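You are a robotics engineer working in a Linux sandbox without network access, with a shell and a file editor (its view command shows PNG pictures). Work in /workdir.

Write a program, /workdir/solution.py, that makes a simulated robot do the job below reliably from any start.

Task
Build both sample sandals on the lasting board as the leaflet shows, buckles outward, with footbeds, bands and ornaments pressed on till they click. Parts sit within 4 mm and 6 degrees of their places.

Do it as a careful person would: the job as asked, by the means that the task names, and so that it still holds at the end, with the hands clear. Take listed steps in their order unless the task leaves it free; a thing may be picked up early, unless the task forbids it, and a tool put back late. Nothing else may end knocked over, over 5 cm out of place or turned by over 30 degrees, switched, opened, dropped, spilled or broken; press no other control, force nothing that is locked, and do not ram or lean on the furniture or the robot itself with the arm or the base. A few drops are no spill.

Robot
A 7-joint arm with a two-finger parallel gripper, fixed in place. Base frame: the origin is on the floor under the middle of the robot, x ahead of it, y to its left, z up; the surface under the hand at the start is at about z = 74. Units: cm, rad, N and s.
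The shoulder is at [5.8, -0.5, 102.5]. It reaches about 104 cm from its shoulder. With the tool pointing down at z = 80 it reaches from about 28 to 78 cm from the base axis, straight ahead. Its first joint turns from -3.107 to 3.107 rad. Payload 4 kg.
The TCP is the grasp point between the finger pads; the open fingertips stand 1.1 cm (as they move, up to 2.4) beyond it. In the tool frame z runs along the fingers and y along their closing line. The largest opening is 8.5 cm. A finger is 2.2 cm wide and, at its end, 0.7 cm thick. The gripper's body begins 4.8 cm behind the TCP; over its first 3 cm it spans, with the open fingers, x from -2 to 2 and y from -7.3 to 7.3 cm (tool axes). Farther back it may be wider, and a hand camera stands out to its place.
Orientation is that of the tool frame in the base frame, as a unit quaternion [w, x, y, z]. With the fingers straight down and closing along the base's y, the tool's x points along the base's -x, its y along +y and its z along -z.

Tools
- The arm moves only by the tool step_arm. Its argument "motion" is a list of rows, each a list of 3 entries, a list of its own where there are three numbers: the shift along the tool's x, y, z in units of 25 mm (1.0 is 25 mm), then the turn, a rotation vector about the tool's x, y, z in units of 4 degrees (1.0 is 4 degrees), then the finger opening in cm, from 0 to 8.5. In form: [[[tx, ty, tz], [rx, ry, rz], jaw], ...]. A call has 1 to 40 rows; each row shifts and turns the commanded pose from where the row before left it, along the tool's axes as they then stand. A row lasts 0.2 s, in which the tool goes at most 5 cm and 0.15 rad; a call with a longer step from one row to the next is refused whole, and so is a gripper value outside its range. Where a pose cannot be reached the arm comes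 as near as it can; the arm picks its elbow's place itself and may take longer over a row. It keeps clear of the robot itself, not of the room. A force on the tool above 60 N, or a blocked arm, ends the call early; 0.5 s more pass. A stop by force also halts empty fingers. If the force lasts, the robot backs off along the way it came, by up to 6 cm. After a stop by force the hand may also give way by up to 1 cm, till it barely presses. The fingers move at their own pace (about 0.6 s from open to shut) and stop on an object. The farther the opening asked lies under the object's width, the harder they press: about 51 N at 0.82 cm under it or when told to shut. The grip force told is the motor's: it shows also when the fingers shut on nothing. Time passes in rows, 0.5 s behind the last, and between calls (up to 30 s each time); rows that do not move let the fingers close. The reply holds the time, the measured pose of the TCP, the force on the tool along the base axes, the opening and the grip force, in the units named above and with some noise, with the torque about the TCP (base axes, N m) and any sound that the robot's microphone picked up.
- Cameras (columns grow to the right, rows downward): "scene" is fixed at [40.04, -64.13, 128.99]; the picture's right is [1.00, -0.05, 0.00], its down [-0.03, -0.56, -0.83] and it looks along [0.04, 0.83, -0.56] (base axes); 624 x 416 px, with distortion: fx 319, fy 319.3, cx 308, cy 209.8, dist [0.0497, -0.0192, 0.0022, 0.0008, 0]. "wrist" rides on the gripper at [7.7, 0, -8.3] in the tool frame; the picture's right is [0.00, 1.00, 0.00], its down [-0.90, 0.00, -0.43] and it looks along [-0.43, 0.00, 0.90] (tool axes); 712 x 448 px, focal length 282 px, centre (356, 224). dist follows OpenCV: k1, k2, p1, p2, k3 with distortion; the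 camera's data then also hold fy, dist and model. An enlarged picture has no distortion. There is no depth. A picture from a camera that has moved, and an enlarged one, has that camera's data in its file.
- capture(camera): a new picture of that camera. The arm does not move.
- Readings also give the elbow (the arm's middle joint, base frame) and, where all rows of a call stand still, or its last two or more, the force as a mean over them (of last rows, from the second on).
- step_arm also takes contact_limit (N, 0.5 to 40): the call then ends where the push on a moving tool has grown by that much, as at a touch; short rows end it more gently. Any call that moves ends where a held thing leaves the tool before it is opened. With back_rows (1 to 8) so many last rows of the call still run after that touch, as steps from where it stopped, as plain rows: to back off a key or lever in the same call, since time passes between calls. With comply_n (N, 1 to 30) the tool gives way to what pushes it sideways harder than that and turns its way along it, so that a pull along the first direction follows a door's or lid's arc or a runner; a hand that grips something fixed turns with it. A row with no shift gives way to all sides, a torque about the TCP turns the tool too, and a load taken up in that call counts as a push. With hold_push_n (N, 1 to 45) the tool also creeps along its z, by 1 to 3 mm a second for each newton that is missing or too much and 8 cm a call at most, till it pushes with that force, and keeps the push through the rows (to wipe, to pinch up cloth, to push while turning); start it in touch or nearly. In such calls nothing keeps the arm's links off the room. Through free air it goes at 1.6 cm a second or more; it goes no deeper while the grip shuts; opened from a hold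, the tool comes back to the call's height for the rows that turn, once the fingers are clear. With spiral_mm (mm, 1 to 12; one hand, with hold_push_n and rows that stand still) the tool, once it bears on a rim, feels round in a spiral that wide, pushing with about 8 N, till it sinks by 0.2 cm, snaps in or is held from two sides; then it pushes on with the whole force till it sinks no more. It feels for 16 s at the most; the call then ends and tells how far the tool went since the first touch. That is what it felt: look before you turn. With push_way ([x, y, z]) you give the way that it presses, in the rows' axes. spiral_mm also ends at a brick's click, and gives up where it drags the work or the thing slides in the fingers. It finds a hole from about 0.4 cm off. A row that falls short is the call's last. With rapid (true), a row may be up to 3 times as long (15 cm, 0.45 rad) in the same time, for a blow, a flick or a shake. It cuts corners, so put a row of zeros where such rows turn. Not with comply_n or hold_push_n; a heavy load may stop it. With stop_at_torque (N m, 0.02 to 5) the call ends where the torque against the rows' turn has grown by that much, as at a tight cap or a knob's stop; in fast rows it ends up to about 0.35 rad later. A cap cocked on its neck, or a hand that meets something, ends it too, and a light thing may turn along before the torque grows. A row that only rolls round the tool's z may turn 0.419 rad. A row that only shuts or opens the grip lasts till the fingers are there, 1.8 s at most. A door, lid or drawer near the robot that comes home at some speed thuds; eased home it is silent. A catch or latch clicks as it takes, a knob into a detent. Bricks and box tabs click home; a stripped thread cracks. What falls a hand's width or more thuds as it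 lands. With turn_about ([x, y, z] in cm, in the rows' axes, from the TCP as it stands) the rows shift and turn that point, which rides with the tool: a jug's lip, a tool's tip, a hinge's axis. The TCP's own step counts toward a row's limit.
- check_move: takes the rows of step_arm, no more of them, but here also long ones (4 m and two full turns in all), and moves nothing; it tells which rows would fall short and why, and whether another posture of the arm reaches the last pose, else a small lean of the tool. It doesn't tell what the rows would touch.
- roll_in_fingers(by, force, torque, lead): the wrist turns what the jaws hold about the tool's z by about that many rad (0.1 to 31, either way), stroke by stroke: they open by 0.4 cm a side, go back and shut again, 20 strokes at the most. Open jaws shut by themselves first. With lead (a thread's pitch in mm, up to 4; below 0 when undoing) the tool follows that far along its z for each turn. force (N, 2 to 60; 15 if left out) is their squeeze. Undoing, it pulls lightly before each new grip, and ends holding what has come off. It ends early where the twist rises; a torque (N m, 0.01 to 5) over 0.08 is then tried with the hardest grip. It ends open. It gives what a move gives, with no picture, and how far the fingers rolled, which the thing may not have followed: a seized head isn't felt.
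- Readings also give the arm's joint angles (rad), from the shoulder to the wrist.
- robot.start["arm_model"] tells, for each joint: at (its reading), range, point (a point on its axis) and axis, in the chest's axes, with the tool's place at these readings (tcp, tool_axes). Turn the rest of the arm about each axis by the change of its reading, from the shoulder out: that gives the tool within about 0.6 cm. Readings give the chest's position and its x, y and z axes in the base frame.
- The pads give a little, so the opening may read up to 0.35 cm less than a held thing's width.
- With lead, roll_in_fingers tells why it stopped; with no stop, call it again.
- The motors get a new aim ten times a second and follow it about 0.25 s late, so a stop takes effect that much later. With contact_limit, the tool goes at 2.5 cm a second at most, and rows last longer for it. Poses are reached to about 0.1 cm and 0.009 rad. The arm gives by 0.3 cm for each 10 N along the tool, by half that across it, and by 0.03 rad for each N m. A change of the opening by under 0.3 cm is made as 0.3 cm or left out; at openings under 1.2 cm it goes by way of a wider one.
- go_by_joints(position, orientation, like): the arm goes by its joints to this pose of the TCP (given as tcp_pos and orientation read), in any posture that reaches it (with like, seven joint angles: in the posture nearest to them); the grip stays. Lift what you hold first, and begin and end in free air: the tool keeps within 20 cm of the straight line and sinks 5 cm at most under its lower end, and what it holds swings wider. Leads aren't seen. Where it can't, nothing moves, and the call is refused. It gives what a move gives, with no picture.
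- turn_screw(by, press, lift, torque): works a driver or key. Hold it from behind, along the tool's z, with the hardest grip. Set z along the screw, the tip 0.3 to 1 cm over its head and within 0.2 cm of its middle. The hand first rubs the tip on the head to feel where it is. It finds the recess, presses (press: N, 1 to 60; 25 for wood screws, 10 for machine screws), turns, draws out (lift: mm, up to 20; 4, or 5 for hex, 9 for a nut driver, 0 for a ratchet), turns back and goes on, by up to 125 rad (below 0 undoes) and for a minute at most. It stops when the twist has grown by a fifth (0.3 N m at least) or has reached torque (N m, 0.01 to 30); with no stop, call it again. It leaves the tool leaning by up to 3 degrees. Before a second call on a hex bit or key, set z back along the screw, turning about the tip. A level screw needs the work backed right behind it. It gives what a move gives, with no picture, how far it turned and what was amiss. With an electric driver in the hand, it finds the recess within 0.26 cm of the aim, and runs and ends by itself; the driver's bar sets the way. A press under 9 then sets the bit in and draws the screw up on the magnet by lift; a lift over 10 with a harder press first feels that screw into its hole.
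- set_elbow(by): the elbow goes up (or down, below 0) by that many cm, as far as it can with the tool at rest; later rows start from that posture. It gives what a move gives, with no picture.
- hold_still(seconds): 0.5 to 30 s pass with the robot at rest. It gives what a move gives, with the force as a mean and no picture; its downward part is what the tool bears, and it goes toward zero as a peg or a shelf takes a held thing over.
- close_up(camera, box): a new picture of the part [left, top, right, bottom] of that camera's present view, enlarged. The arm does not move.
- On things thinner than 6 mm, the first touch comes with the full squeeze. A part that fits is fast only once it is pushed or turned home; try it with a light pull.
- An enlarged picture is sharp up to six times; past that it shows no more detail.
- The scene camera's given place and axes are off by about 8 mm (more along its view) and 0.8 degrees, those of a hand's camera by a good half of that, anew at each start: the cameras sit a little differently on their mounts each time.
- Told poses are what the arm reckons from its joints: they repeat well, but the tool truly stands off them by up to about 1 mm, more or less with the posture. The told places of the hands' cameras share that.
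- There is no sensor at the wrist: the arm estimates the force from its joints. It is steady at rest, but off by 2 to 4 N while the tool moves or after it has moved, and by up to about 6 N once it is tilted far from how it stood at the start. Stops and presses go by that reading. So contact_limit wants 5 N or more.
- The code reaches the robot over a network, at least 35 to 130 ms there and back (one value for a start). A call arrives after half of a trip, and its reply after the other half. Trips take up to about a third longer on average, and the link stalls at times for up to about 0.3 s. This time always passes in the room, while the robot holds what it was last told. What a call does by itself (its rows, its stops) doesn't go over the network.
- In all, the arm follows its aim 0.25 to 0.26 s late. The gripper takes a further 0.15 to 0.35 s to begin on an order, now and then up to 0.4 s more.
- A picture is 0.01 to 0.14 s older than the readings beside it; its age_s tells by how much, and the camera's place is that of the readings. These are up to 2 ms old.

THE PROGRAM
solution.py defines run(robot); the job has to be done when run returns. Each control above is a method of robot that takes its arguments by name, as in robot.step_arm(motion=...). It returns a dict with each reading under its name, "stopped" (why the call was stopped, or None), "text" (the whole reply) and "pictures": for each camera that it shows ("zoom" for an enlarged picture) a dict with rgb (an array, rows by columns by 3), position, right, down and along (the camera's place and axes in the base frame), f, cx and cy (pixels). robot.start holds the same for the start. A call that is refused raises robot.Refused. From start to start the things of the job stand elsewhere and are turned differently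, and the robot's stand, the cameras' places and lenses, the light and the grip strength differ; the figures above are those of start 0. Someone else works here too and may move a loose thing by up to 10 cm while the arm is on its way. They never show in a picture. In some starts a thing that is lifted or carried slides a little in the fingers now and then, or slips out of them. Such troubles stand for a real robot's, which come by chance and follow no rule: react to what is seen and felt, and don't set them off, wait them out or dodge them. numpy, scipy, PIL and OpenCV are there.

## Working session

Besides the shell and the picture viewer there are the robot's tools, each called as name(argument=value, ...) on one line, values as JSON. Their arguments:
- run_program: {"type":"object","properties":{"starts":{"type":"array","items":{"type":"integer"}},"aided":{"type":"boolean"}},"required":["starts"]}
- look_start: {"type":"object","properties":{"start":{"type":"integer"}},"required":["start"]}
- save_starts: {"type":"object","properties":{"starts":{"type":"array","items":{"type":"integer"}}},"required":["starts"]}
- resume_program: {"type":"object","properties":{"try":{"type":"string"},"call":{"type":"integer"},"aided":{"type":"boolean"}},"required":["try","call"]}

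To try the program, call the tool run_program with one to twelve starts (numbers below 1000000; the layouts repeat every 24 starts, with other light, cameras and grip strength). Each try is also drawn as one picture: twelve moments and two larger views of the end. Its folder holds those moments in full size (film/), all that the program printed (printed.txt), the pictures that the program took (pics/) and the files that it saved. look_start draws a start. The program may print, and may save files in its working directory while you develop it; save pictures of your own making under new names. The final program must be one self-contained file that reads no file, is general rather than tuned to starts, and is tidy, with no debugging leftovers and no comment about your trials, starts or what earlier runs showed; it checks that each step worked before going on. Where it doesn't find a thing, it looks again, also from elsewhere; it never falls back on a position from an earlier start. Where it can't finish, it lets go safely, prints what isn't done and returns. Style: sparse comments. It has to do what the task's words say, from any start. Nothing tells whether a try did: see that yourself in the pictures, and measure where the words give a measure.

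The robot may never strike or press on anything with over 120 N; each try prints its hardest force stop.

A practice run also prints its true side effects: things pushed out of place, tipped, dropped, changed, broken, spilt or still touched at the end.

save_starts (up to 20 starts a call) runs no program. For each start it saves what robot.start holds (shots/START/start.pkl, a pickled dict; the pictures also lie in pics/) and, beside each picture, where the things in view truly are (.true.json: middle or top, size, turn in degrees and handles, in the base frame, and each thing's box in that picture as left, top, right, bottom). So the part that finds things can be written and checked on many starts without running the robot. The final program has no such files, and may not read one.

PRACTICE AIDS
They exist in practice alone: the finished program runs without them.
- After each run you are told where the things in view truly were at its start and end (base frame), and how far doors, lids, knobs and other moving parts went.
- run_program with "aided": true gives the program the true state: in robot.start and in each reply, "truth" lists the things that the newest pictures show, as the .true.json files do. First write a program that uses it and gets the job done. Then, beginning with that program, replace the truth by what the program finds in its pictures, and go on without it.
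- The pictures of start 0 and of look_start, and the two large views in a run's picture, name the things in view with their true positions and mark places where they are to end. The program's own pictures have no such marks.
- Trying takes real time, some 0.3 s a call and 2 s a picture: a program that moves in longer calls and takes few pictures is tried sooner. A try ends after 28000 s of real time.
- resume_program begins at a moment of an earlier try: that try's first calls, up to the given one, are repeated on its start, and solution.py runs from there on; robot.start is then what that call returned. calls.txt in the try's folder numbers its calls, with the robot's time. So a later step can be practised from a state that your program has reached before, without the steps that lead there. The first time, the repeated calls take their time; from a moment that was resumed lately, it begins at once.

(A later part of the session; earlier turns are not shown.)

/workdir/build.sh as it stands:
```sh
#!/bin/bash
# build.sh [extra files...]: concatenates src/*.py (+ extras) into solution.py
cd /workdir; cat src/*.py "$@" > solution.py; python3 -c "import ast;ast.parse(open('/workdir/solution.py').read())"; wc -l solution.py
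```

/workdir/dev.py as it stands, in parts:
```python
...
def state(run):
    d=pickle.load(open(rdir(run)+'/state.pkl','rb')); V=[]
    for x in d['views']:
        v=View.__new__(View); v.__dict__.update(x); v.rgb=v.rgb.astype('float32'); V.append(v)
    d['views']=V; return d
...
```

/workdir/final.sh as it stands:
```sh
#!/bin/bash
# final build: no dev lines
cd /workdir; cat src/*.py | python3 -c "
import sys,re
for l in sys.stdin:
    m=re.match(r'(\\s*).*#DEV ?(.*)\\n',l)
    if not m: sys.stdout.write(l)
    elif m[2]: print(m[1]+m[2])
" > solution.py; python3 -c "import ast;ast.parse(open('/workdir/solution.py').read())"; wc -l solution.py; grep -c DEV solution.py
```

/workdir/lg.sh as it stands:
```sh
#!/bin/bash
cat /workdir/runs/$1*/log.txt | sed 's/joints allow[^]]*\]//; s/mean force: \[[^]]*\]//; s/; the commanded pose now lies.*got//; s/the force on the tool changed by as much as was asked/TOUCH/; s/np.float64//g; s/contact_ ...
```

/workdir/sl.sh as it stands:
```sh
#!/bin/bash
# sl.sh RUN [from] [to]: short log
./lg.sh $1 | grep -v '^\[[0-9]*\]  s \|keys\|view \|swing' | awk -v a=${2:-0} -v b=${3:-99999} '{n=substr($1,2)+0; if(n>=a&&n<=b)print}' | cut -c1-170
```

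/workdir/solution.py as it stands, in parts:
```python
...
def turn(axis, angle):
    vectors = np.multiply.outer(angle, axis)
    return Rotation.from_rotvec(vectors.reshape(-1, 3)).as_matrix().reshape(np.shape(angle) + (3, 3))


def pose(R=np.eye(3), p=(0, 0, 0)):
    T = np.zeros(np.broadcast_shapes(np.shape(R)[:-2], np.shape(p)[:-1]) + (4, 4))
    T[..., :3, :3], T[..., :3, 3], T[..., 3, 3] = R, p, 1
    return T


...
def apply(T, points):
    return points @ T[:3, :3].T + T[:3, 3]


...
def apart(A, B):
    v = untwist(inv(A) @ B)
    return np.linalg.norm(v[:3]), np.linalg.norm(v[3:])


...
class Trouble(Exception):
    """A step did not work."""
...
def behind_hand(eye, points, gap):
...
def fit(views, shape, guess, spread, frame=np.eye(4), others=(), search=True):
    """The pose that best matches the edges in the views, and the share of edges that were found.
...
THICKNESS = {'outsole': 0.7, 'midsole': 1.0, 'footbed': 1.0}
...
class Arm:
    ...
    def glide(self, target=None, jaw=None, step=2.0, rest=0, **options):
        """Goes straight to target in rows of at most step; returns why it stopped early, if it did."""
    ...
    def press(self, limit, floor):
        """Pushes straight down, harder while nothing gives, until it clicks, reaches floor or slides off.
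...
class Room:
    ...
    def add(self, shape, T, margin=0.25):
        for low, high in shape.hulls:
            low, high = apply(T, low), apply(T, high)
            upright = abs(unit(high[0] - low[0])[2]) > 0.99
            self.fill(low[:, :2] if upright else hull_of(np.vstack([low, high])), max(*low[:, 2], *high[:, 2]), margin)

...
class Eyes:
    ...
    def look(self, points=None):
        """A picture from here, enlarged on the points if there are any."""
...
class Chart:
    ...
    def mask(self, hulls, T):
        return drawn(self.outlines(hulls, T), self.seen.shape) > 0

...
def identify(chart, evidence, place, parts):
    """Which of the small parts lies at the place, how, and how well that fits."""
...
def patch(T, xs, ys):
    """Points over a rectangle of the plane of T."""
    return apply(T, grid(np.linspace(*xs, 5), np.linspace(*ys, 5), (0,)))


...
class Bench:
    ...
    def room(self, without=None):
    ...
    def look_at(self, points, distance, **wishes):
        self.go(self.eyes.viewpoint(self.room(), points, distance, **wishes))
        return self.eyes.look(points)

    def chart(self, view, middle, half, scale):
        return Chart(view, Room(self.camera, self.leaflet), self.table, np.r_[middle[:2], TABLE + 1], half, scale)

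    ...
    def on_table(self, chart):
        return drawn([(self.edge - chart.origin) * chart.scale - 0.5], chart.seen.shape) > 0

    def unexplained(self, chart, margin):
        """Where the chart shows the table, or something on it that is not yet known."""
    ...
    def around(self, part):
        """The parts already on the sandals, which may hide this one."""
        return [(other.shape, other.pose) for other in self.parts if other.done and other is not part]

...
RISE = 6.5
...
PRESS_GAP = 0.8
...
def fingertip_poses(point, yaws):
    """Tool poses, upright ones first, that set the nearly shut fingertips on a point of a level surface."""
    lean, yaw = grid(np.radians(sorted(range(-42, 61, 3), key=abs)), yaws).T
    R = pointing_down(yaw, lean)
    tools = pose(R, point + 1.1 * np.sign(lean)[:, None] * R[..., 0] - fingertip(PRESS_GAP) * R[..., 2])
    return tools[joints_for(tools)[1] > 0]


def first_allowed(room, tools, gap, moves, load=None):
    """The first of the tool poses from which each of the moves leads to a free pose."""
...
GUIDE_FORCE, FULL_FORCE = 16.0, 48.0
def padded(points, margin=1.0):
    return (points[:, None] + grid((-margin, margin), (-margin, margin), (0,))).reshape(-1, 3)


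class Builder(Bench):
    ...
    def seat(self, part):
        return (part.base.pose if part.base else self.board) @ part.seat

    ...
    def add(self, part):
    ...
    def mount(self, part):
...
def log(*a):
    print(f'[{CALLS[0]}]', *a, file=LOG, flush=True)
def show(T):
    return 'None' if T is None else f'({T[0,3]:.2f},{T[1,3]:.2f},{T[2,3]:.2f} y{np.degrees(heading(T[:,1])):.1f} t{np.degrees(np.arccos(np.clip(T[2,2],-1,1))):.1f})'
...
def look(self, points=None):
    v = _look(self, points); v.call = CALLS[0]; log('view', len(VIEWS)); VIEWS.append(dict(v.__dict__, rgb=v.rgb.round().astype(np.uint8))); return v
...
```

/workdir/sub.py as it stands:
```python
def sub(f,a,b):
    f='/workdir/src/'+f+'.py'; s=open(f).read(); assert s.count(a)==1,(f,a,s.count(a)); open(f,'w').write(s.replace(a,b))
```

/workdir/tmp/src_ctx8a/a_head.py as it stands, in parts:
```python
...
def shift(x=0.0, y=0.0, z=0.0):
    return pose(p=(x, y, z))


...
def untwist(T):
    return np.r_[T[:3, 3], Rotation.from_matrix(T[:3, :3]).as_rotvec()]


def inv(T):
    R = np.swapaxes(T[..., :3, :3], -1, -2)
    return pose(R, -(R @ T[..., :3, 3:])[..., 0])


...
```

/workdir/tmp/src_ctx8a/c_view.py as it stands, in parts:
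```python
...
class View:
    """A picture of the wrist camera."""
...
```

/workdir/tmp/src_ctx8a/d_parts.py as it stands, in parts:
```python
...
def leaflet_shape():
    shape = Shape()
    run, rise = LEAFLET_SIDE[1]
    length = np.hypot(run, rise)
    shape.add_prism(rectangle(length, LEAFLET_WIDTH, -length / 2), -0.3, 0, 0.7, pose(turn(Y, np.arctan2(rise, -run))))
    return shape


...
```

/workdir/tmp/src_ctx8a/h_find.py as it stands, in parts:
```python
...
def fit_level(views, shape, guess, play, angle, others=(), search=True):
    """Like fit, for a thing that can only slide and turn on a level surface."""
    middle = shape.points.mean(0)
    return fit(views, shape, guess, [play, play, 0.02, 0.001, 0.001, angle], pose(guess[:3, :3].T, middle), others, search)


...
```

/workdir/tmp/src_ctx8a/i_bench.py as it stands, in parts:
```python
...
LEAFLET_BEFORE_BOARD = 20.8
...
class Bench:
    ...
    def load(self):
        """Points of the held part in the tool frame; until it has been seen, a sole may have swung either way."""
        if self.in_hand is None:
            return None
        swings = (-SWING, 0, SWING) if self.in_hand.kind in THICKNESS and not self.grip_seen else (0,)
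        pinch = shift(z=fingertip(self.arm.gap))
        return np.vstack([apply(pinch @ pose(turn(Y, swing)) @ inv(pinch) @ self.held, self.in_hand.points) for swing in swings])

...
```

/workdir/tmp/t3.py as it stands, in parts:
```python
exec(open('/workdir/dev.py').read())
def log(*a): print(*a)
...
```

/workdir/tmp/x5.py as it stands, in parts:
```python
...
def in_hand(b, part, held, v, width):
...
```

View /workdir/runs/036_start15/film.png

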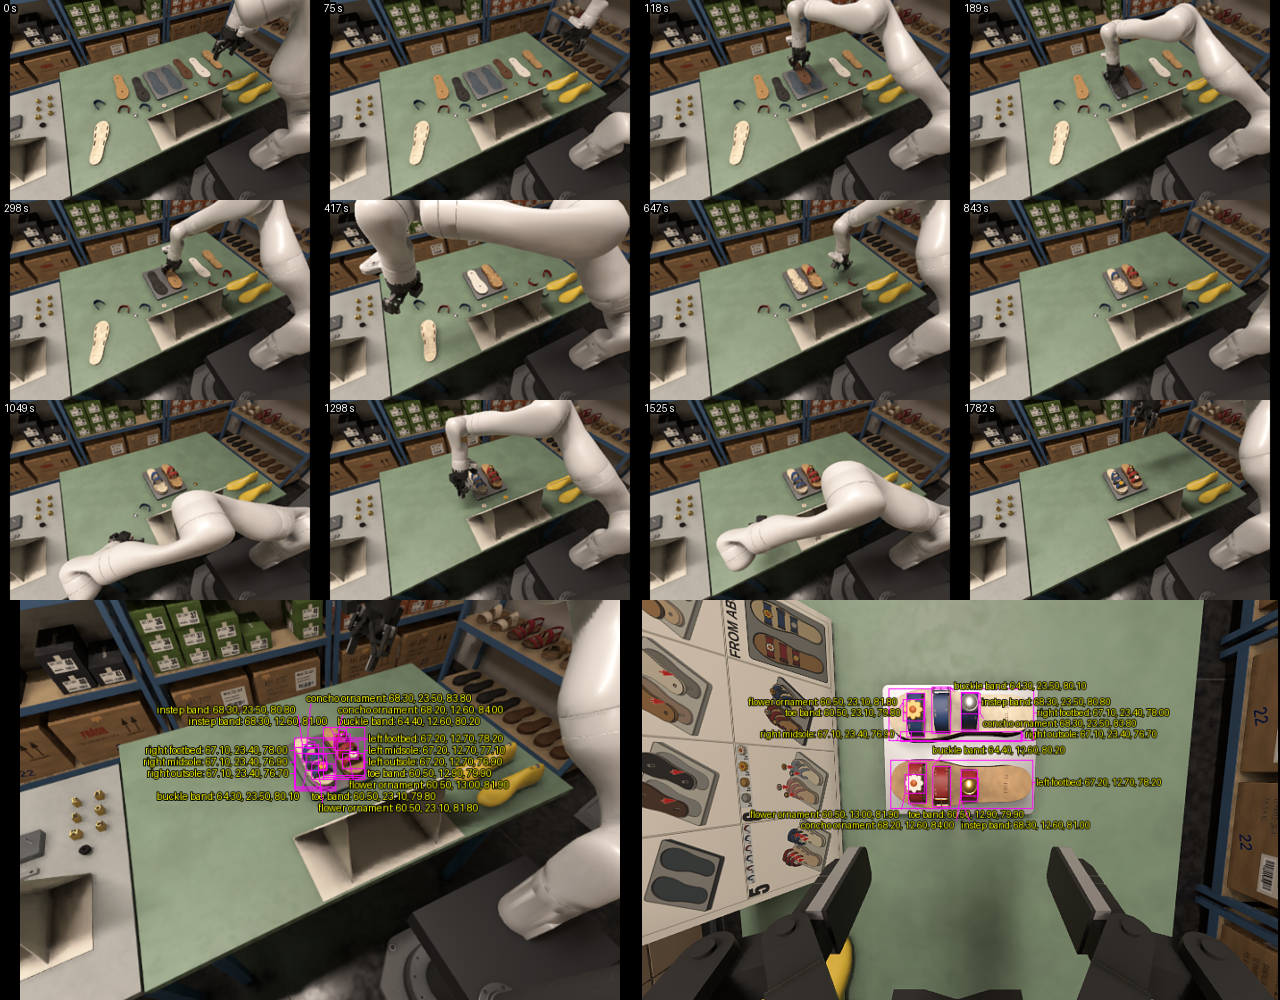

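```bash
cd /workdir; ./sl.sh 036_start9 36 110 | head -70; python3 seq.py 036; python3 seq.py 035
```

```text
[37] identify left instep band (74.08,-23.07,75.10 y168.2 t90.0) 0.92
[37] CHECKPOINT survey
[37] advance left outsole (72.00,-5.31,74.00 y92.2 t0.0) direct 0.96 here 0.48 final 0.48
[37] pick [ 2.6  -0.18  2.19] width 5.59 lean 0.0
[40] sight (72.00,-5.31,74.00 y92.2 t0.0) (71.97,-5.26,74.00 y92.3 t0.0) 0.89
[44] hover [ 0.3 -7.5 -8. ]
[47] in hand 12 [-1.07 0.02 -0.29 | -0.2 31.0 -0.1] 0.7
[47] TROUBLE it cannot be put on as it is held
[48] CHECKPOINT left outsole
[57] board [-0.02 0.04 0.00 | 0.0 0.0 0.0] 1.0
[57] peaks ([70.6, -5.5], 0.4)
[65] fallen ((1.0), (0.95), (1.35)) ((1.0), (0.93), (1.32)) ((1.0), (0.93), (1.31)) ((0.99), (0.77), (1.12)) ((0.99), (0.61), (0.82))
[65] study left outsole [70.59, -5.43, 75.0] [59, 61, 63, 65] (71.94,-5.28,74.15 y92.3 t3.2) 0.95
[65] CHECKPOINT study
[65] advance left outsole (71.94,-5.28,74.15 y92.3 t3.2) direct 0.96 here 0.48 final 0.48
[65] pick [ 2.6  -0.18  2.19] width 5.59 lean -1.0
[68] sight (71.94,-5.28,74.15 y92.3 t3.2) (71.93,-5.31,74.15 y92.4 t3.2) 0.72
[72] hover [ 0.3 -7.5 -8. ]
[75] in hand 12 [0.01 0.01 -0.07 | 0.1 0.2 0.2] 0.85
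[75] hover [ 0.3 -7.5 -3.3]
[77] in hand 12 [-0.02 -0.01 0.00 | 0.1 0.4 0.2] 0.85
[77] base (66.99,12.95,74.00 y89.9 t0.0) [-0.00 -0.04 0.03 | -0.0 -0.0 -0.0] 0.92
[81] touched [-0.04 -0.01  0.19]
[84] inspect [-0.04 -0.06 -0.03 | -0.1 0.2 0.1] 0.89
[84] miss 0.1 0.06 False
[84] CHECKPOINT left outsole
[84] advance right outsole (73.08,30.90,74.00 y93.3 t0.0) direct 1.26 here 0.6 final 0.48
[84] pick [2.58 0.2  2.39] width 5.59 lean 14.0
[87] sight (73.08,30.90,74.00 y93.3 t0.0) (72.99,30.80,74.00 y93.4 t0.0) 0.91
[91] hover [ 2.2  7.5 -7.7]
[94] in hand 0 [0.11 0.01 -0.08 | -0.1 0.2 0.3] 0.92
[94] hover [ 1.   7.5 -3.2]
[96] in hand 0 [-0.01 0.01 -0.05 | -0.1 0.1 0.0] 0.92
[96] base (66.99,12.92,74.03 y89.9 t0.0) [-0.01 -0.01 0.01 | 0.0 0.0 -0.0] 1.0
[100] touched [ 0.09 -0.    0.16]
[103] inspect [0.02 0.00 -0.09 | 0.0 0.0 0.0] 0.85
[103] miss 0.02 0.1 False
[103] CHECKPOINT right outsole
[103] advance left midsole (63.67,41.61,74.00 y94.2 t0.0) direct 0.33 here 0.16 final 0.13
[103] pick [ 2.59 -0.19  2.31] width 5.59 lean 7.0
[106] sight (63.67,41.61,74.00 y94.2 t0.0) (63.67,41.55,74.00 y94.2 t0.0) 1.0
[110] hover [ 1.2 -7.5 -7.9]
036_start15 rout@57:pX(z76.2 t0 0.95)p!MISS@89 (z76.0 t1 0.97)pt. | lfoo@173:ptgF. | rins@289:pXpwdptgPUtP. | rbuc@425:pXpwdpdptP. | ltoe@498:pXpwdptP. | rtoe@552:pXpwdptP. | rcon@656:pX(z74.9 t178 0.81)pd(z75.1 t78 0.65)ptgFPU!TIP@744 (z75.0 t178 0.76)pd(z75.2 t88 0.75)ptP. | lflo@816:pXf(z74.7 t32 0.99)ptP.
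036_start20 lins@227:pXptgFP. | rins@282:pdpX(z76.7 t101 0.96)HptP. | lcon@650:pX(z74.9 t177 0.83)p!MISS@684 (z74.9 t177 0.82)pd(z75.1 t89 0.78)HptP.
036_start23 lout@37:pX(z74.2 t0 0.94)pt. | lfoo@138:pX(z74.1 t1 0.99)ptP. | lins@223:pdpX(z76.4 t98 0.9)H(z76.7 t104 0.91)pdptP. | rins@324:pX(z79.6 t90 0.97)pdptP. | lbuc@395:pX(z80.2 t148 0.84)pdptP. | rbuc@464:pwdptP. | ltoe@503:pXpwdptP. | lcon@601:pX(z74.9 t175 0.77)H(z74.9 t179 0.8)H(z74.9 t179 0.85)H(z74.9 t176 0.81)pd(z74.9 t175 0.82)pd(z74.8 t176 0.75)pd(z74.9 t177 0.82)pd!LIES@796 (z74.9 t176 0.83)pd!LIES@831 (z75.0 t176 0.81)p!MISS@863 (z74.9 t176 0.83)pd(z75.0 t77 0.69)ptgF. | rcon@933:pX(z76.0 t1 0.84)ptg. | lflo@977:pXf(z75.2 t80 0.86)ptP. | rflo@1032:DpX(z75.0 t179 0.85)pd(z74.8 t180 0.96)pd(z75.2 t79 0.77)ptg.
036_start9 lout@37:p!CANT@47 (z74.2 t3 0.95)pt. | rmid@122:pX(z74.0 t0 0.94)pt. | rins@298:p!SLIP@306 p!SLIP@322 pwdpX(z75.0 t89 0.95)pdptP. | lcon@552:pXffffffff!NF@654 ffffff!NF@733 (z75.0 t156 0.59)!NEITHER@763 ffffffff!NF@856 (z75.5 t159 0.6)!NEITHER@890 fffff!NF@958 fffff!NF@1030 fffff(z79.6 t103 0.59)!NEITHER@1104 fffff!NF@1170 f(z75.5 t171 0.63)!NEITHER@1200 ffffffff!NF@1291 ffff!NF@1355 ffffffff!NF@1453 ffffff!NF@1530 
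035_start19 rbuc@285:ptgFPU!CANT@314 ptP. | rcon@430:ptgF. | rflo@471:ptgF.
035_start21 lout@38:p!SLIP@51 (z75.8 t0 0.84). | rins@259:pdptgFtgFP. | lcon@472:ptgF.
035_start25 lmid@76:p!MISS@83 (z74.0 t0 0.99)pt. | rfoo@160:Dp!SLIP@181 (z74.1 t0 0.99)ptP.
035_start28 lmid@77:Dp!SLIP@97 (z73.9 t0 1.0)pt. | rins@250:pwdptP. | lcon@442:ptgF.
035_start46 rout@57:p!SLIP@64 (z74.2 t0 0.96)pt.
035_start7 rmid@95:p!SLIP@102 (z74.0 t0 0.98)pt. | rins@219:pwd!SLIP@228 pwdp!SLIP@263 pwdptP. | rtoe@408:pdptgF.
```

```bash
cd /workdir; cp -r src tmp/src_ctx9a; ./final.sh; awk 'length>120{print FILENAME": "FNR": "length": "$0}' solution.py; python3 -m pyflakes solution.py 2>&1 | head; python3 - <<'E'
import ast,re,collections
s=open('/workdir/solution.py').read()
t=ast.parse(s)
names=collections.Counter(re.findall(r'[A-Za-z_]\w*',s))
for n in ast.walk(t):
    if isinstance(n,(ast.FunctionDef,ast.ClassDef)) and names[n.name]<2: print('unused def',n.name)
    if isinstance(n,ast.Name) and isinstance(n.ctx,ast.Store) and names[n.id]<2: print('unused name',n.id)
st=set();ld=set()
for n in ast.walk(t):
    if isinstance(n,ast.Attribute): (st if isinstance(n.ctx,ast.Store) else ld).add(n.attr)
print('attrs never read',st-ld)
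for f in ast.walk(t):
    if isinstance(f,ast.FunctionDef):
        a=set();b=set()
        for n in ast.walk(f):
            if isinstance(n,ast.Name): (a if isinstance(n.ctx,ast.Store) else b).add(n.id)
            if isinstance(n,ast.arg): a.add(n.arg)
        u=a-b-{'_','self'}
        if u: print(f.name,u)
E
```

```text
2206 solution.py
0
solution.py: 398: 132:     for middle, scale, top in ((0, (0.98, 0.85), 1.2), (0.4, (0.92, 0.72), 2.6), (3.8, (0.61, 0.48), 4.3), (6.5, (0.35, 0.3), 6.6)):
solution.py: 508: 134:         spots = [dx] * int(abs(lean) < 0.9) + [np.sign(lean) * (0.16 - breadth / 2 + 1.1 * abs(np.cos(lean)))] * int(abs(lean) > 0.45)
solution.py: 517: 123:     spots = [np.argmax(along @ (np.cos(angle), np.sin(angle))) for angle in np.radians((93, 120, 150, 180, 210, 240, 267))]
solution.py: 682: 126:             if not self.stopped or apart(self.tool, target)[0] < 0.45 or last is not None and apart(self.tool, last)[0] < 0.2:
solution.py: 900: 121:         return behind_hand(self.mount[:3, 3], points, self.arm.gap) | ((pixels < 10) | (pixels > self.size - 10)).any(-1)
solution.py: 1069: 123:     return fit(views, shape, guess, [play, play, 0.02, 0.001, 0.001, angle], pose(guess[:3, :3].T, middle), others, search)
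solution.py: 1333: 129:         return np.vstack([apply(pinch @ pose(turn(Y, swing)) @ inv(pinch) @ self.held, self.in_hand.points) for swing in swings])
solution.py: 1434: 126:         bare = cv2.erode(np.any([chart.bare & (np.abs(chart.colours[..., 0]) < 0.6) for chart in charts], 0).astype(np.uint8),
solution.py: 1502: 134:             odd = self.unexplained(chart, 0.7) & ~chart.bare & (cv2.erode(self.on_table(chart).astype(np.uint8), np.ones((9, 9))) > 0)
solution.py: 1518: 126:         known = [apply(part.pose, part.points) for part in self.parts if part.pose is not None and part.kind not in THICKNESS]
solution.py: 1531: 122:                     part, T, share = identify(chart, evidence, middle, [p for p in self.parts if p.kind not in THICKNESS])
solution.py: 2055: 122:         for frame, spread in ((level, [0.5, 0.5, 0.15, 0.005, 0.005, 0.02]), (level, [1.0, 1.0, 0.2, 0.005, 0.005, 0.03]),
solution.py: 2099: 131:             view = self.eyes.look(padded(np.vstack([apply(T, part.points) for T in (arm.tool @ self.held, self.seat(part))]), 1.5))
solution.py: 2137: 123:         tool = first_allowed(self.room(part), fingertip_poses(point, [along, along + np.pi]), PRESS_GAP, [0 * Z, RISE * Z])
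solution.py: 2165: 128:             board = fit([view], self.board_shape, self.board, [0.5, 0.5, 0.15, 0.005, 0.005, 0.02], others=self.around(None))[0]
python3.13: No module named pyflakes
attrs never read set()
push_on {'force'}
```

```bash
cd /workdir; cat dev.py; ls runs | wc -l; ls runs/*/state.pkl | wc -l; df -h . | tail -1; du -sh runs
```

```text
import json,glob,os,sys,pickle,time,numpy as np,cv2
for f in sorted(glob.glob('/workdir/src/*.py')): exec(compile(open(f).read(),f,'exec'))
np.set_printoptions(precision=3,suppress=True,linewidth=160)
def save(ims,cols=2,sc=1,f='/workdir/tmp/a.png'):
    ims=[cv2.resize(np.ascontiguousarray(i if i.ndim==3 else np.dstack([i]*3)).astype('uint8'),None,fx=sc,fy=sc,interpolation=cv2.INTER_AREA) for i in ims]
    h=max(i.shape[0] for i in ims); w=max(i.shape[1] for i in ims); M=np.zeros(((len(ims)+cols-1)//cols*h,cols*w,3),'uint8')
    for k,i in enumerate(ims): M[k//cols*h:k//cols*h+i.shape[0],k%cols*w:k%cols*w+i.shape[1]]=i
    cv2.imwrite(f,np.ascontiguousarray(M[:,:,::-1]))
def overlay(v,items,k=1):
    im=cv2.resize(np.ascontiguousarray((255*(np.clip(v.rgb,0,255)/255.)**.75).astype('uint8')),None,fx=k,fy=k,interpolation=cv2.INTER_CUBIC)
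    for it in items:
        shape,T=it[:2]
        try: e=Edges(v,shape,T,.1,it[2] if len(it)>2 else ())
        except Trouble: continue
        t,w=e.found(np.zeros(len(e.index)),1.5); hit=(np.abs(t)<max(1.2,.04*e.scale))&(w>.03)
        for p,h in zip(e.pixels,hit): cv2.circle(im,tuple(np.round((p*k-.5)*16).astype(int)),16,(0,255,0) if h else (255,0,255),-1,cv2.LINE_AA,4)
    return im
from dev_kin import CAM
def loadview(run,n,E=np.eye(4),gap=8.5):
    f=[x for x in glob.glob(f'/workdir/runs/{run}*/pics/{n:03d}_*.png') if 'scene' not in x][0]
    c=json.load(open(f[:-3]+'json')); c['rgb']=cv2.imread(f)[:,:,::-1]
    return View(c,told_camera(c)@inv(CAM),CAM,E,gap)
def rdir(run): return sorted(glob.glob(f'/workdir/runs/{run}*'),key=len)[0]
def state(run):
    d=pickle.load(open(rdir(run)+'/state.pkl','rb')); V=[]
    for x in d['views']:
        v=View.__new__(View); v.__dict__.update(x); v.rgb=v.rgb.astype('float32'); V.append(v)
    d['views']=V; return d
class Fake:
    class Refused(Exception): pass
    def __init__(s,n): s.start=pickle.load(open(f'/workdir/shots/{n%24}/start.pkl','rb'))
def bench_of(run,cls=None):
    d=state(run); n=int(rdir(run).split('start')[1].split('_')[0]); b=(cls or Bench)(Fake(n))
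    for k in 'board leaflet table edge lasts camera'.split(): setattr(b,k,d[k])
    b.eyes.correction=d['correction']; b.eyes.mount=d['mount'] if 'mount' in d else d['mounts'][0]; b.arm.joints=d['joints']
    for p,T,dn in zip(b.parts,d['poses'],d['done']): p.pose=T; p.done=dn
    b.views=d['views']; b.n=n
    if b.lasts and np.shape(b.lasts[0])!=(4,4): b.map_table(b.views[1:4])
    return b
def truth(n):
    T={}
    for c in ['scene','wrist']:
        for t in json.load(open(f'/workdir/shots/{n%24}/pics/000_{c}.true.json'))['things']: T[(t['name'],tuple(t['centre']))]=t
    return list(T.values())
def check(b):
    out=[]
    for p in b.parts:
        if p.pose is None: out.append(p.name+' LOST'); continue
        c=apply(p.pose,(p.points.min(0)+p.points.max(0))/2)
        ts=[t for t in truth(b.n) if (p.name==t['name'] if p.kind in THICKNESS else p.kind in t['name'])]
        if not ts: out.append(p.name+' ?'); continue
        t=min(ts,key=lambda t:np.linalg.norm(c-t['centre'])); per=360 if p.kind in THICKNESS else 180 if p.kind in BANDS else 45 if p.kind=='flower' else 1e-3
        dy=(np.degrees(heading(p.pose[:,1]))-t['yaw']+per/2)%per-per/2; e=c-t['centre']
        out.append(f"{p.side:+d}{p.kind[:3]}({e[0]:.1f},{e[1]:.1f},{dy:.0f})")
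    return ' '.join(out)
def log(*a): pass
def show(T): return ''
def tw(T): return ''
def checkpoint(*a): pass
def from_ck(run,call,cls):
    b=bench_of(run,cls); d=pickle.loads(pickle.load(open(rdir(run)+'/cks.pkl','rb'))[call])
    for k in 'board leaflet table edge lasts camera'.split(): setattr(b,k,d[k])
    b.eyes.correction=d['correction']; b.eyes.mount=d['mount'] if 'mount' in d else d['mounts'][0]; b.arm.joints=d['joints']; b.arm.aim=b.arm.tool=d['aim']
    for p,T,dn in zip(b.parts,d['poses'],d['done']): p.pose=T; p.done=dn
    b.V={v.call:v for v in b.views}
    return b
def roomimg(b,mid,half=30,part=None,k=3):
    room=b.room(part); a=cells(np.array(mid)-half); n=int(2*half/CELL); H=room.heights[a[1]:a[1]+n,a[0]:a[0]+n]
    P=np.c_[(grid(np.arange(n),np.arange(n))[:,::-1]+a)*CELL-EXTENT,np.full(n*n,TABLE+.1)]
    im=np.dstack([np.clip((H-TABLE)*25+30,0,255)]*3); im[(room.to_leaflet(P)<=0).reshape(n,n)]=(200,100,0)
    return cv2.resize(im[::-1].astype('uint8'),None,fx=k,fy=k,interpolation=cv2.INTER_NEAREST)
def light(run,call,cls=None):
    b=(cls or Builder)(Fake(int(run.split('start')[1]))); d=pickle.loads(pickle.load(open(rdir(run)+'/cks.pkl','rb'))[call])
    for k in 'board leaflet table edge lasts camera'.split(): setattr(b,k,d[k])
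    b.eyes.correction,b.eyes.mount,b.arm.joints=d['correction'],d['mount'],d['joints']; b.arm.aim=b.arm.tool=d['aim']
    for p,T,dn in zip(b.parts,d['poses'],d['done']): p.pose=T; p.done=dn
    return b
def peak():
    import resource; return resource.getrusage(resource.RUSAGE_SELF).ru_maxrss//1000
87
71
/dev/vda        252G   13G   69G  16% /
12G	runs
```

```bash
cd /workdir; cat > tmp/lf.py <<'E'
exec(open('/workdir/dev.py').read())
import gc
for r in sorted(glob.glob('/workdir/runs/0[23]*/state.pkl'))[-48:]:
    run=r.split('/')[-2]
    d=pickle.load(open(r,'rb'))
    if len(d['views'])<8 or d['views'][0].get('call',0)>6: continue
    V=[]
    for x in d['views'][:6]:
        v=View.__new__(View); v.__dict__.update(x); v.rgb=v.rgb.astype('float32'); V.append(v)
    cks=pickle.load(open(r.replace('state','cks'),'rb')); c=pickle.loads(cks[min(cks)])
    board=c['board']; corr=c['correction']; del d; gc.collect()
    k=[i for i,v in enumerate(V)]
    # number of search views: the first enlarged one is the fifth after them
    first=next((i for i,v in enumerate(V) if v.f>300),None)
    usual=board@shift(-LEAFLET_BEFORE_BOARD); out=[]
    for vs,E in (([V[1]],np.eye(4)),(V[1:4],corr)):
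        for v in vs: v.camera=v.told@E
        for play,angle in ((1.5,.03),):
            try:
                T,s=fit_level(vs,leaflet_shape(),usual,play,angle); out.append((round(float(s),2),untwist(inv(usual)@T)[[0,1,5]].round(2).tolist()))
            except Trouble as e: out.append(str(e))
    print(run,first,out,flush=True)
E
timeout 560 python3 tmp/lf.py
```

```text
026_start14 0 [(0.87, [-0.21, -0.97, -0.02]), (0.77, [-0.21, 0.79, -0.02])]
026_start15 0 [(0.81, [-0.22, 0.29, 0.0]), (0.8, [-0.12, 0.18, -0.0])]
026_start16 0 [(0.84, [0.64, -0.59, -0.03]), (0.72, [0.59, 0.09, -0.02])]
026_start17 0 [(1.0, [-0.48, -0.2, 0.0]), (0.85, [-0.12, 0.13, -0.0])]
026_start18 0 [(0.91, [-0.03, -0.67, -0.02]), (0.96, [-0.13, 0.73, -0.01])]
026_start20 0 [(0.78, [-0.01, 0.36, 0.03]), (0.74, [0.13, -0.43, 0.02])]
026_start21 0 [(0.88, [0.2, 0.58, 0.02]), (0.87, [-0.13, 1.6, 0.02])]
026_start23 0 [(0.99, [-0.24, -0.47, 0.0]), (0.74, [-0.11, -0.16, 0.0])]
026_start31 0 [(0.99, [0.13, 0.45, 0.0]), (0.79, [-0.11, 0.16, -0.0])]
026_start37 0 [(1.0, [1.09, -0.49, -0.02]), (0.72, [0.41, -0.26, -0.01])]
026_start43 0 [(0.91, [0.44, 0.27, -0.0]), (0.95, [-0.11, 0.18, -0.0])]
026_start46 0 [(1.0, [-0.34, -0.65, 0.0]), (0.93, [-0.68, 0.25, 0.0])]
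027_start17 0 [(1.0, [-0.48, -0.17, 0.01]), (0.83, [-0.1, 0.1, 0.0])]
027_start18 0 [(0.93, [0.05, -0.26, -0.02]), (0.94, [-0.12, 0.71, -0.01])]
027_start21 0 [(0.91, [0.08, 0.9, 0.02]), (0.84, [-0.12, 1.64, 0.02])]
027_start24 0 [(1.0, [-0.56, -0.41, 0.0]), (0.9, [-0.12, 0.07, 0.0])]Traceback (most recent call last):
  File "/workdir/tmp/lf.py", line 10, in <module>
    cks=pickle.load(open(r.replace('state','cks'),'rb')); c=pickle.loads(cks[min(cks)])
                    ~~~~^^^^^^^^^^^^^^^^^^^^^^^^^^^^^^^
FileNotFoundError: [Errno 2] No such file or directory: '/workdir/runs/027_start25/cks.pkl'
```

```bash
cd /workdir; cat sub.py; cat > tmp/ed1.py <<'E'
import sys; sys.path.insert(0,'/workdir')
from sub import sub
sub('d_parts','''    for middle, scale, top in ((0, (0.98, 0.85), 1.2), (0.4, (0.92, 0.72), 2.6), (3.8, (0.61, 0.48), 4.3), (6.5, (0.35, 0.3), 6.6)):
''','''    layers = (0, (0.98, 0.85), 1.2), (0.4, (0.92, 0.72), 2.6), (3.8, (0.61, 0.48), 4.3), (6.5, (0.35, 0.3), 6.6)
    for middle, scale, top in layers:
''')
sub('d_parts','''        spots = [dx] * int(abs(lean) < 0.9) + [np.sign(lean) * (0.16 - breadth / 2 + 1.1 * abs(np.cos(lean)))] * int(abs(lean) > 0.45)
        for x in spots:
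''','''        short = np.sign(lean) * (0.16 - breadth / 2 + 1.1 * abs(np.cos(lean)))
        for x in [dx] * int(abs(lean) < 0.9) + [short] * int(abs(lean) > 0.45):
''')
sub('d_parts','''    spots = [np.argmax(along @ (np.cos(angle), np.sin(angle))) for angle in np.radians((93, 120, 150, 180, 210, 240, 267))]
''','''    angles = np.radians((93, 120, 150, 180, 210, 240, 267))
    spots = [np.argmax(along @ (np.cos(angle), np.sin(angle))) for angle in angles]
''')
sub('e_arm','''            if not self.stopped or apart(self.tool, target)[0] < 0.45 or last is not None and apart(self.tool, last)[0] < 0.2:
                return
''','''            repeated = last is not None and apart(self.tool, last)[0] < 0.2
            if not self.stopped or repeated or apart(self.tool, target)[0] < 0.45:
                return
''')
sub('e_arm','''        """Pushes straight down, harder while nothing gives, until it clicks, reaches floor or slides off.

        Then it eases off and returns the force that it came to.
        """''','''        """Pushes down, harder while nothing gives, until it clicks, reaches floor or slides off; then eases off."""''')
sub('e_arm','''        reached = (self.force - self.unloaded)[2]
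        self.glide(pose(level, self.tool[:3, 3]), step=1.0)
        return reached
''','''        self.glide(pose(level, self.tool[:3, 3]), step=1.0)
''')
sub('k_work','''            force = arm.press(FULL_FORCE, home - 0.3)
            log('pressed', (arm.tool - goal)[:3, 3].round(2), force.round())  #DEV''','''            arm.press(FULL_FORCE, home - 0.3)
            log('pressed', (arm.tool - goal)[:3, 3].round(2))  #DEV''')
sub('g_eyes','''        return behind_hand(self.mount[:3, 3], points, self.arm.gap) | ((pixels < 10) | (pixels > self.size - 10)).any(-1)
''','''        outside = ((pixels < 10) | (pixels > self.size - 10)).any(-1)
        return outside | behind_hand(self.mount[:3, 3], points, self.arm.gap)
''')
sub('h_find','''    middle = shape.points.mean(0)
    return fit(views, shape, guess, [play, play, 0.02, 0.001, 0.001, angle], pose(guess[:3, :3].T, middle), others, search)
''','''    level = pose(guess[:3, :3].T, shape.points.mean(0))
    return fit(views, shape, guess, [play, play, 0.02, 0.001, 0.001, angle], level, others)
''')
sub('h_find','def fit_level(views, shape, guess, play, angle, others=(), search=True):','def fit_level(views, shape, guess, play, angle, others=()):')
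sub('i_bench','''        return np.vstack([apply(pinch @ pose(turn(Y, swing)) @ inv(pinch) @ self.held, self.in_hand.points) for swing in swings])
''','''        return np.vstack([apply(pinch @ pose(turn(Y, swing)) @ inv(pinch) @ self.held, self.in_hand.points)
                          for swing in swings])
''')
sub('i_bench','''        bare = cv2.erode(np.any([chart.bare & (np.abs(chart.colours[..., 0]) < 0.6) for chart in charts], 0).astype(np.uint8),
                         np.ones((3, 3)))
''','''        bare = shrunk(np.any([chart.bare & (np.abs(chart.colours[..., 0]) < 0.6) for chart in charts], 0), 1)
''')
sub('i_bench','''            odd = self.unexplained(chart, 0.7) & ~chart.bare & (cv2.erode(self.on_table(chart).astype(np.uint8), np.ones((9, 9))) > 0)
''','''            odd = self.unexplained(chart, 0.7) & ~chart.bare & shrunk(self.on_table(chart), 4)
''')
sub('b_shapes','''def swollen(mask, radius):''','''def shrunk(mask, by):
    return cv2.erode(mask.astype(np.uint8), np.ones((2 * by + 1, 2 * by + 1))) > 0


def swollen(mask, radius):''')
sub('i_bench','''        known = [apply(part.pose, part.points) for part in self.parts if part.pose is not None and part.kind not in THICKNESS]
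''','''        known = [apply(part.pose, part.points) for part in self.small_parts if part.pose is not None]
''')
sub('i_bench','''identify(chart, evidence, middle, [p for p in self.parts if p.kind not in THICKNESS])''','''identify(chart, evidence, middle, self.small_parts)''')
sub('i_bench','''        self.board = self.leaflet = self.table = self.edge = None
''','''        self.small_parts = [part for part in self.parts if part.kind not in THICKNESS]
        self.board = self.leaflet = self.table = self.edge = None
''')
sub('i_bench','''        """The leaflet stands before the board; its edges tell exactly where."""
        shape, usual = leaflet_shape(), self.board @ shift(-LEAFLET_BEFORE_BOARD)
        best = usual, 0.5
        for play, angle in ((1.5, 0.03), (5, 0.12), (11, 0.25)):
            with contextlib.suppress(Trouble):
                found = fit_level(views, shape, usual, play, angle)
                best = max(best, found, key=lambda other: other[1])
            if best[1] > 0.7:
                break
        self.leaflet = best[0]
''','''        """Searches for the leaflet's edges ever more widely before the board, if need be from other sides."""
        shape, before_board = leaflet_shape(), self.board @ shift(-LEAFLET_BEFORE_BOARD)
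        for _ in range(3):
            best = None, 0
            for play, angle in ((1.5, 0.03), (5, 0.12), (11, 0.25)):
                with contextlib.suppress(Trouble):
                    best = max(best, fit_level(views, shape, before_board, play, angle), key=lambda found: found[1])
                if best[1] > 0.7:
                    break
            log('leaflet', show(best[0]), round(best[1], 2))  #DEV
            if best[1] > 0.5:
                self.leaflet = best[0]
                return
            views = [self.look_at(patch(self.board, (-32, 8), (-26, 26)), 52, avoid=views)]
        raise Trouble('the leaflet was not found')
''')
sub('k_work','''        for frame, spread in ((level, [0.5, 0.5, 0.15, 0.005, 0.005, 0.02]), (level, [1.0, 1.0, 0.2, 0.005, 0.005, 0.03]),
''','''        for frame, spread in ((level, NUDGED), (level, [1.0, 1.0, 0.2, 0.005, 0.005, 0.03]),
''')
sub('k_work','''            board = fit([view], self.board_shape, self.board, [0.5, 0.5, 0.15, 0.005, 0.005, 0.02], others=self.around(None))[0]
''','''            board = fit([view], self.board_shape, self.board, NUDGED, others=self.around(None))[0]
''')
sub('k_work','''GUIDE_FORCE, FULL_FORCE = 16.0, 48.0
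''','''GUIDE_FORCE, FULL_FORCE = 16.0, 48.0
NUDGED = [0.5, 0.5, 0.15, 0.005, 0.005, 0.02]
''')
sub('k_work','''            view = self.eyes.look(padded(np.vstack([apply(T, part.points) for T in (arm.tool @ self.held, self.seat(part))]), 1.5))
''','''            both = np.vstack([apply(T, part.points) for T in (arm.tool @ self.held, self.seat(part))])
            view = self.eyes.look(padded(both, 1.5))
''')
sub('k_work','''        tool = first_allowed(self.room(part), fingertip_poses(point, [along, along + np.pi]), PRESS_GAP, [0 * Z, RISE * Z])
''','''        tools = fingertip_poses(point, [along, along + np.pi])
        tool = first_allowed(self.room(part), tools, PRESS_GAP, [0 * Z, RISE * Z])
''')
E
python3 tmp/ed1.py; grep -n "fit_level(" src/*.py; ./final.sh; awk 'length>120' solution.py; cat seq.py stats.py
```

```text
def sub(f,a,b):
    f='/workdir/src/'+f+'.py'; s=open(f).read(); assert s.count(a)==1,(f,a,s.count(a)); open(f,'w').write(s.replace(a,b))
src/h_find.py:103:def fit_level(views, shape, guess, play, angle, others=()):
src/h_find.py:144:            T, share = max((fit_level([chart.view], part.shape, guess @ planar(0, 0, yaw, 0), 1.2, 0.08)
src/h_find.py:183:                T, share = fit_level([chart.view], part.shape, guess, 0.4, 0.15)
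src/i_bench.py:102:                    best = max(best, fit_level(views, shape, before_board, play, angle), key=lambda found: found[1])
src/i_bench.py:137:            place, share = fit_level([view], self.board_shape, self.board, play, angle, self.around(None))
src/k_work.py:98:                place, share = fit_level([view], part.shape, part.pose, play, angle, self.around(part))
2217 solution.py
0
import sys,glob,re,collections
# compact per-part story; only the unusual ones
SHORT={'dropped on':'','held thing left':'SLIP','not found':'NF','not where it was':'NW','came down on something':'DOWN','slid in':'SLID','missed':'MISS','does not go in':'NOGO','not on its seat':'NOSEAT','lies otherwise':'OTHER','something lies':'LIES','no free way':'NOWAY','cannot be put on':'CANT','tipped':'TIP','neither':'NEITHER','base is not':'BASE'}
for run in sorted(glob.glob(f'/workdir/runs/{sys.argv[1]}*')):
    out=[]; cur=''; name=None; first=0
    for l in open(run+'/log.txt'):
        n,l=l.split('] ',1) if '] ' in l else ('[0',l); n=n[1:]
        m=re.match(r'advance (\w+) (\w+)',l)
        if m and m[1][0]+m[2][:3]!=name:
            out.append((name,first,cur)); name,cur,first=m[1][0]+m[2][:3],'',n
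        for k,c in (('drag','D'),('shove','H'),('pick','p'),('put down','d'),('touched','t'),('guided','g'),('felt','F'),('pressed','P'),('unclicked','U'),('miss','.'),('DROPPED','X')):
            if l.startswith(k): cur+=c+('w' if k=='pick' and 'width 0.9' in l else '')
        if l.startswith('TROUBLE'):
            t=next((v for k,v in SHORT.items() if k in l and (k!='not where it was' or 'base' not in l)),l[8:48].strip()); cur+=f'!{t}@{n} ' if t else ''
        if l.startswith('study'):
            m=re.search(r',([\d.]+) y\S+ t(\S+)\) ([\d.]+)',l)
            cur+='s?' if not m else f'(z{float(m[1]):.1f} t{float(m[2]):.0f} {m[3]})' if float(m[3])>=.58 else 'f'
    out.append((name,first,cur))
    print(run.split('/')[-1],' | '.join(f'{k}@{n}:{v}' for k,n,v in out if k and not re.fullmatch(r'((D|pd)*pX)?(D|pd)*ptg?P?\.',v)))
import sys,glob,re,collections
for run in sorted(glob.glob(f'/workdir/runs/{sys.argv[1]}*')):
    part=None; seq=collections.OrderedDict()
    for l in open(run+'/log.txt'):
        l=l.split('] ',1)[-1]
        m=re.match(r'advance (\w+) (\w+)',l)
        if m: part=m[1][0]+m[2][:3]; seq.setdefault(part,'')
        if part is None: continue
        for k,c in (('drag','D'),('pick','p'),('put down','d'),('touched','t'),('guided','g'),('felt','F'),('pressed','P'),('unclicked','U'),('TROUBLE','!'),('miss','.')):
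            if l.startswith(k): seq[part]+=c+('w' if k=='pick' and 'width 0.9' in l else '')
    chk=[(l.split('check ')[1].split(' [')[0],[float(x) for x in re.findall(r'-?\d+\.\d+',l.split('[')[2])]) for l in open(run+'/log.txt') if '] check ' in l]
    w=max([(round((v[0]**2+v[1]**2+v[2]**2)**.5,2),n) for n,v in chk],default=''); lo=min([(v[6],n) for n,v in chk],default='')
    print(run.split('start')[1],' '.join(f'{k}:{v}' for k,v in seq.items() if not re.fullmatch(r'(D|pd)?ptg?P?\.',v)),'|',w,lo)
```

```bash
cd /workdir; cat > tmp/ed2.py <<'E'
import sys; sys.path.insert(0,'/workdir')
from sub import sub
sub('z_run','''    except (Trouble, robot.Refused) as trouble:
        print(f'Stopped: {trouble}.')
''','''    except Exception as trouble:
        import traceback; traceback.print_exc()  #DEV
        print(f'Stopped: {trouble}.')
''')
sub('k_work','''            except Trouble as trouble:
                print(f'{part.name}: {trouble}')''','''            except (Trouble, self.arm.robot.Refused) as trouble:
                print(f'{part.name}: {trouble}')''')
E
python3 tmp/ed2.py; ./build.sh tmp/dbg.py; rm -rf runs/02[0-6]_*/pics runs/03[0-4]_*/pics
```

```text
2297 solution.py
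```

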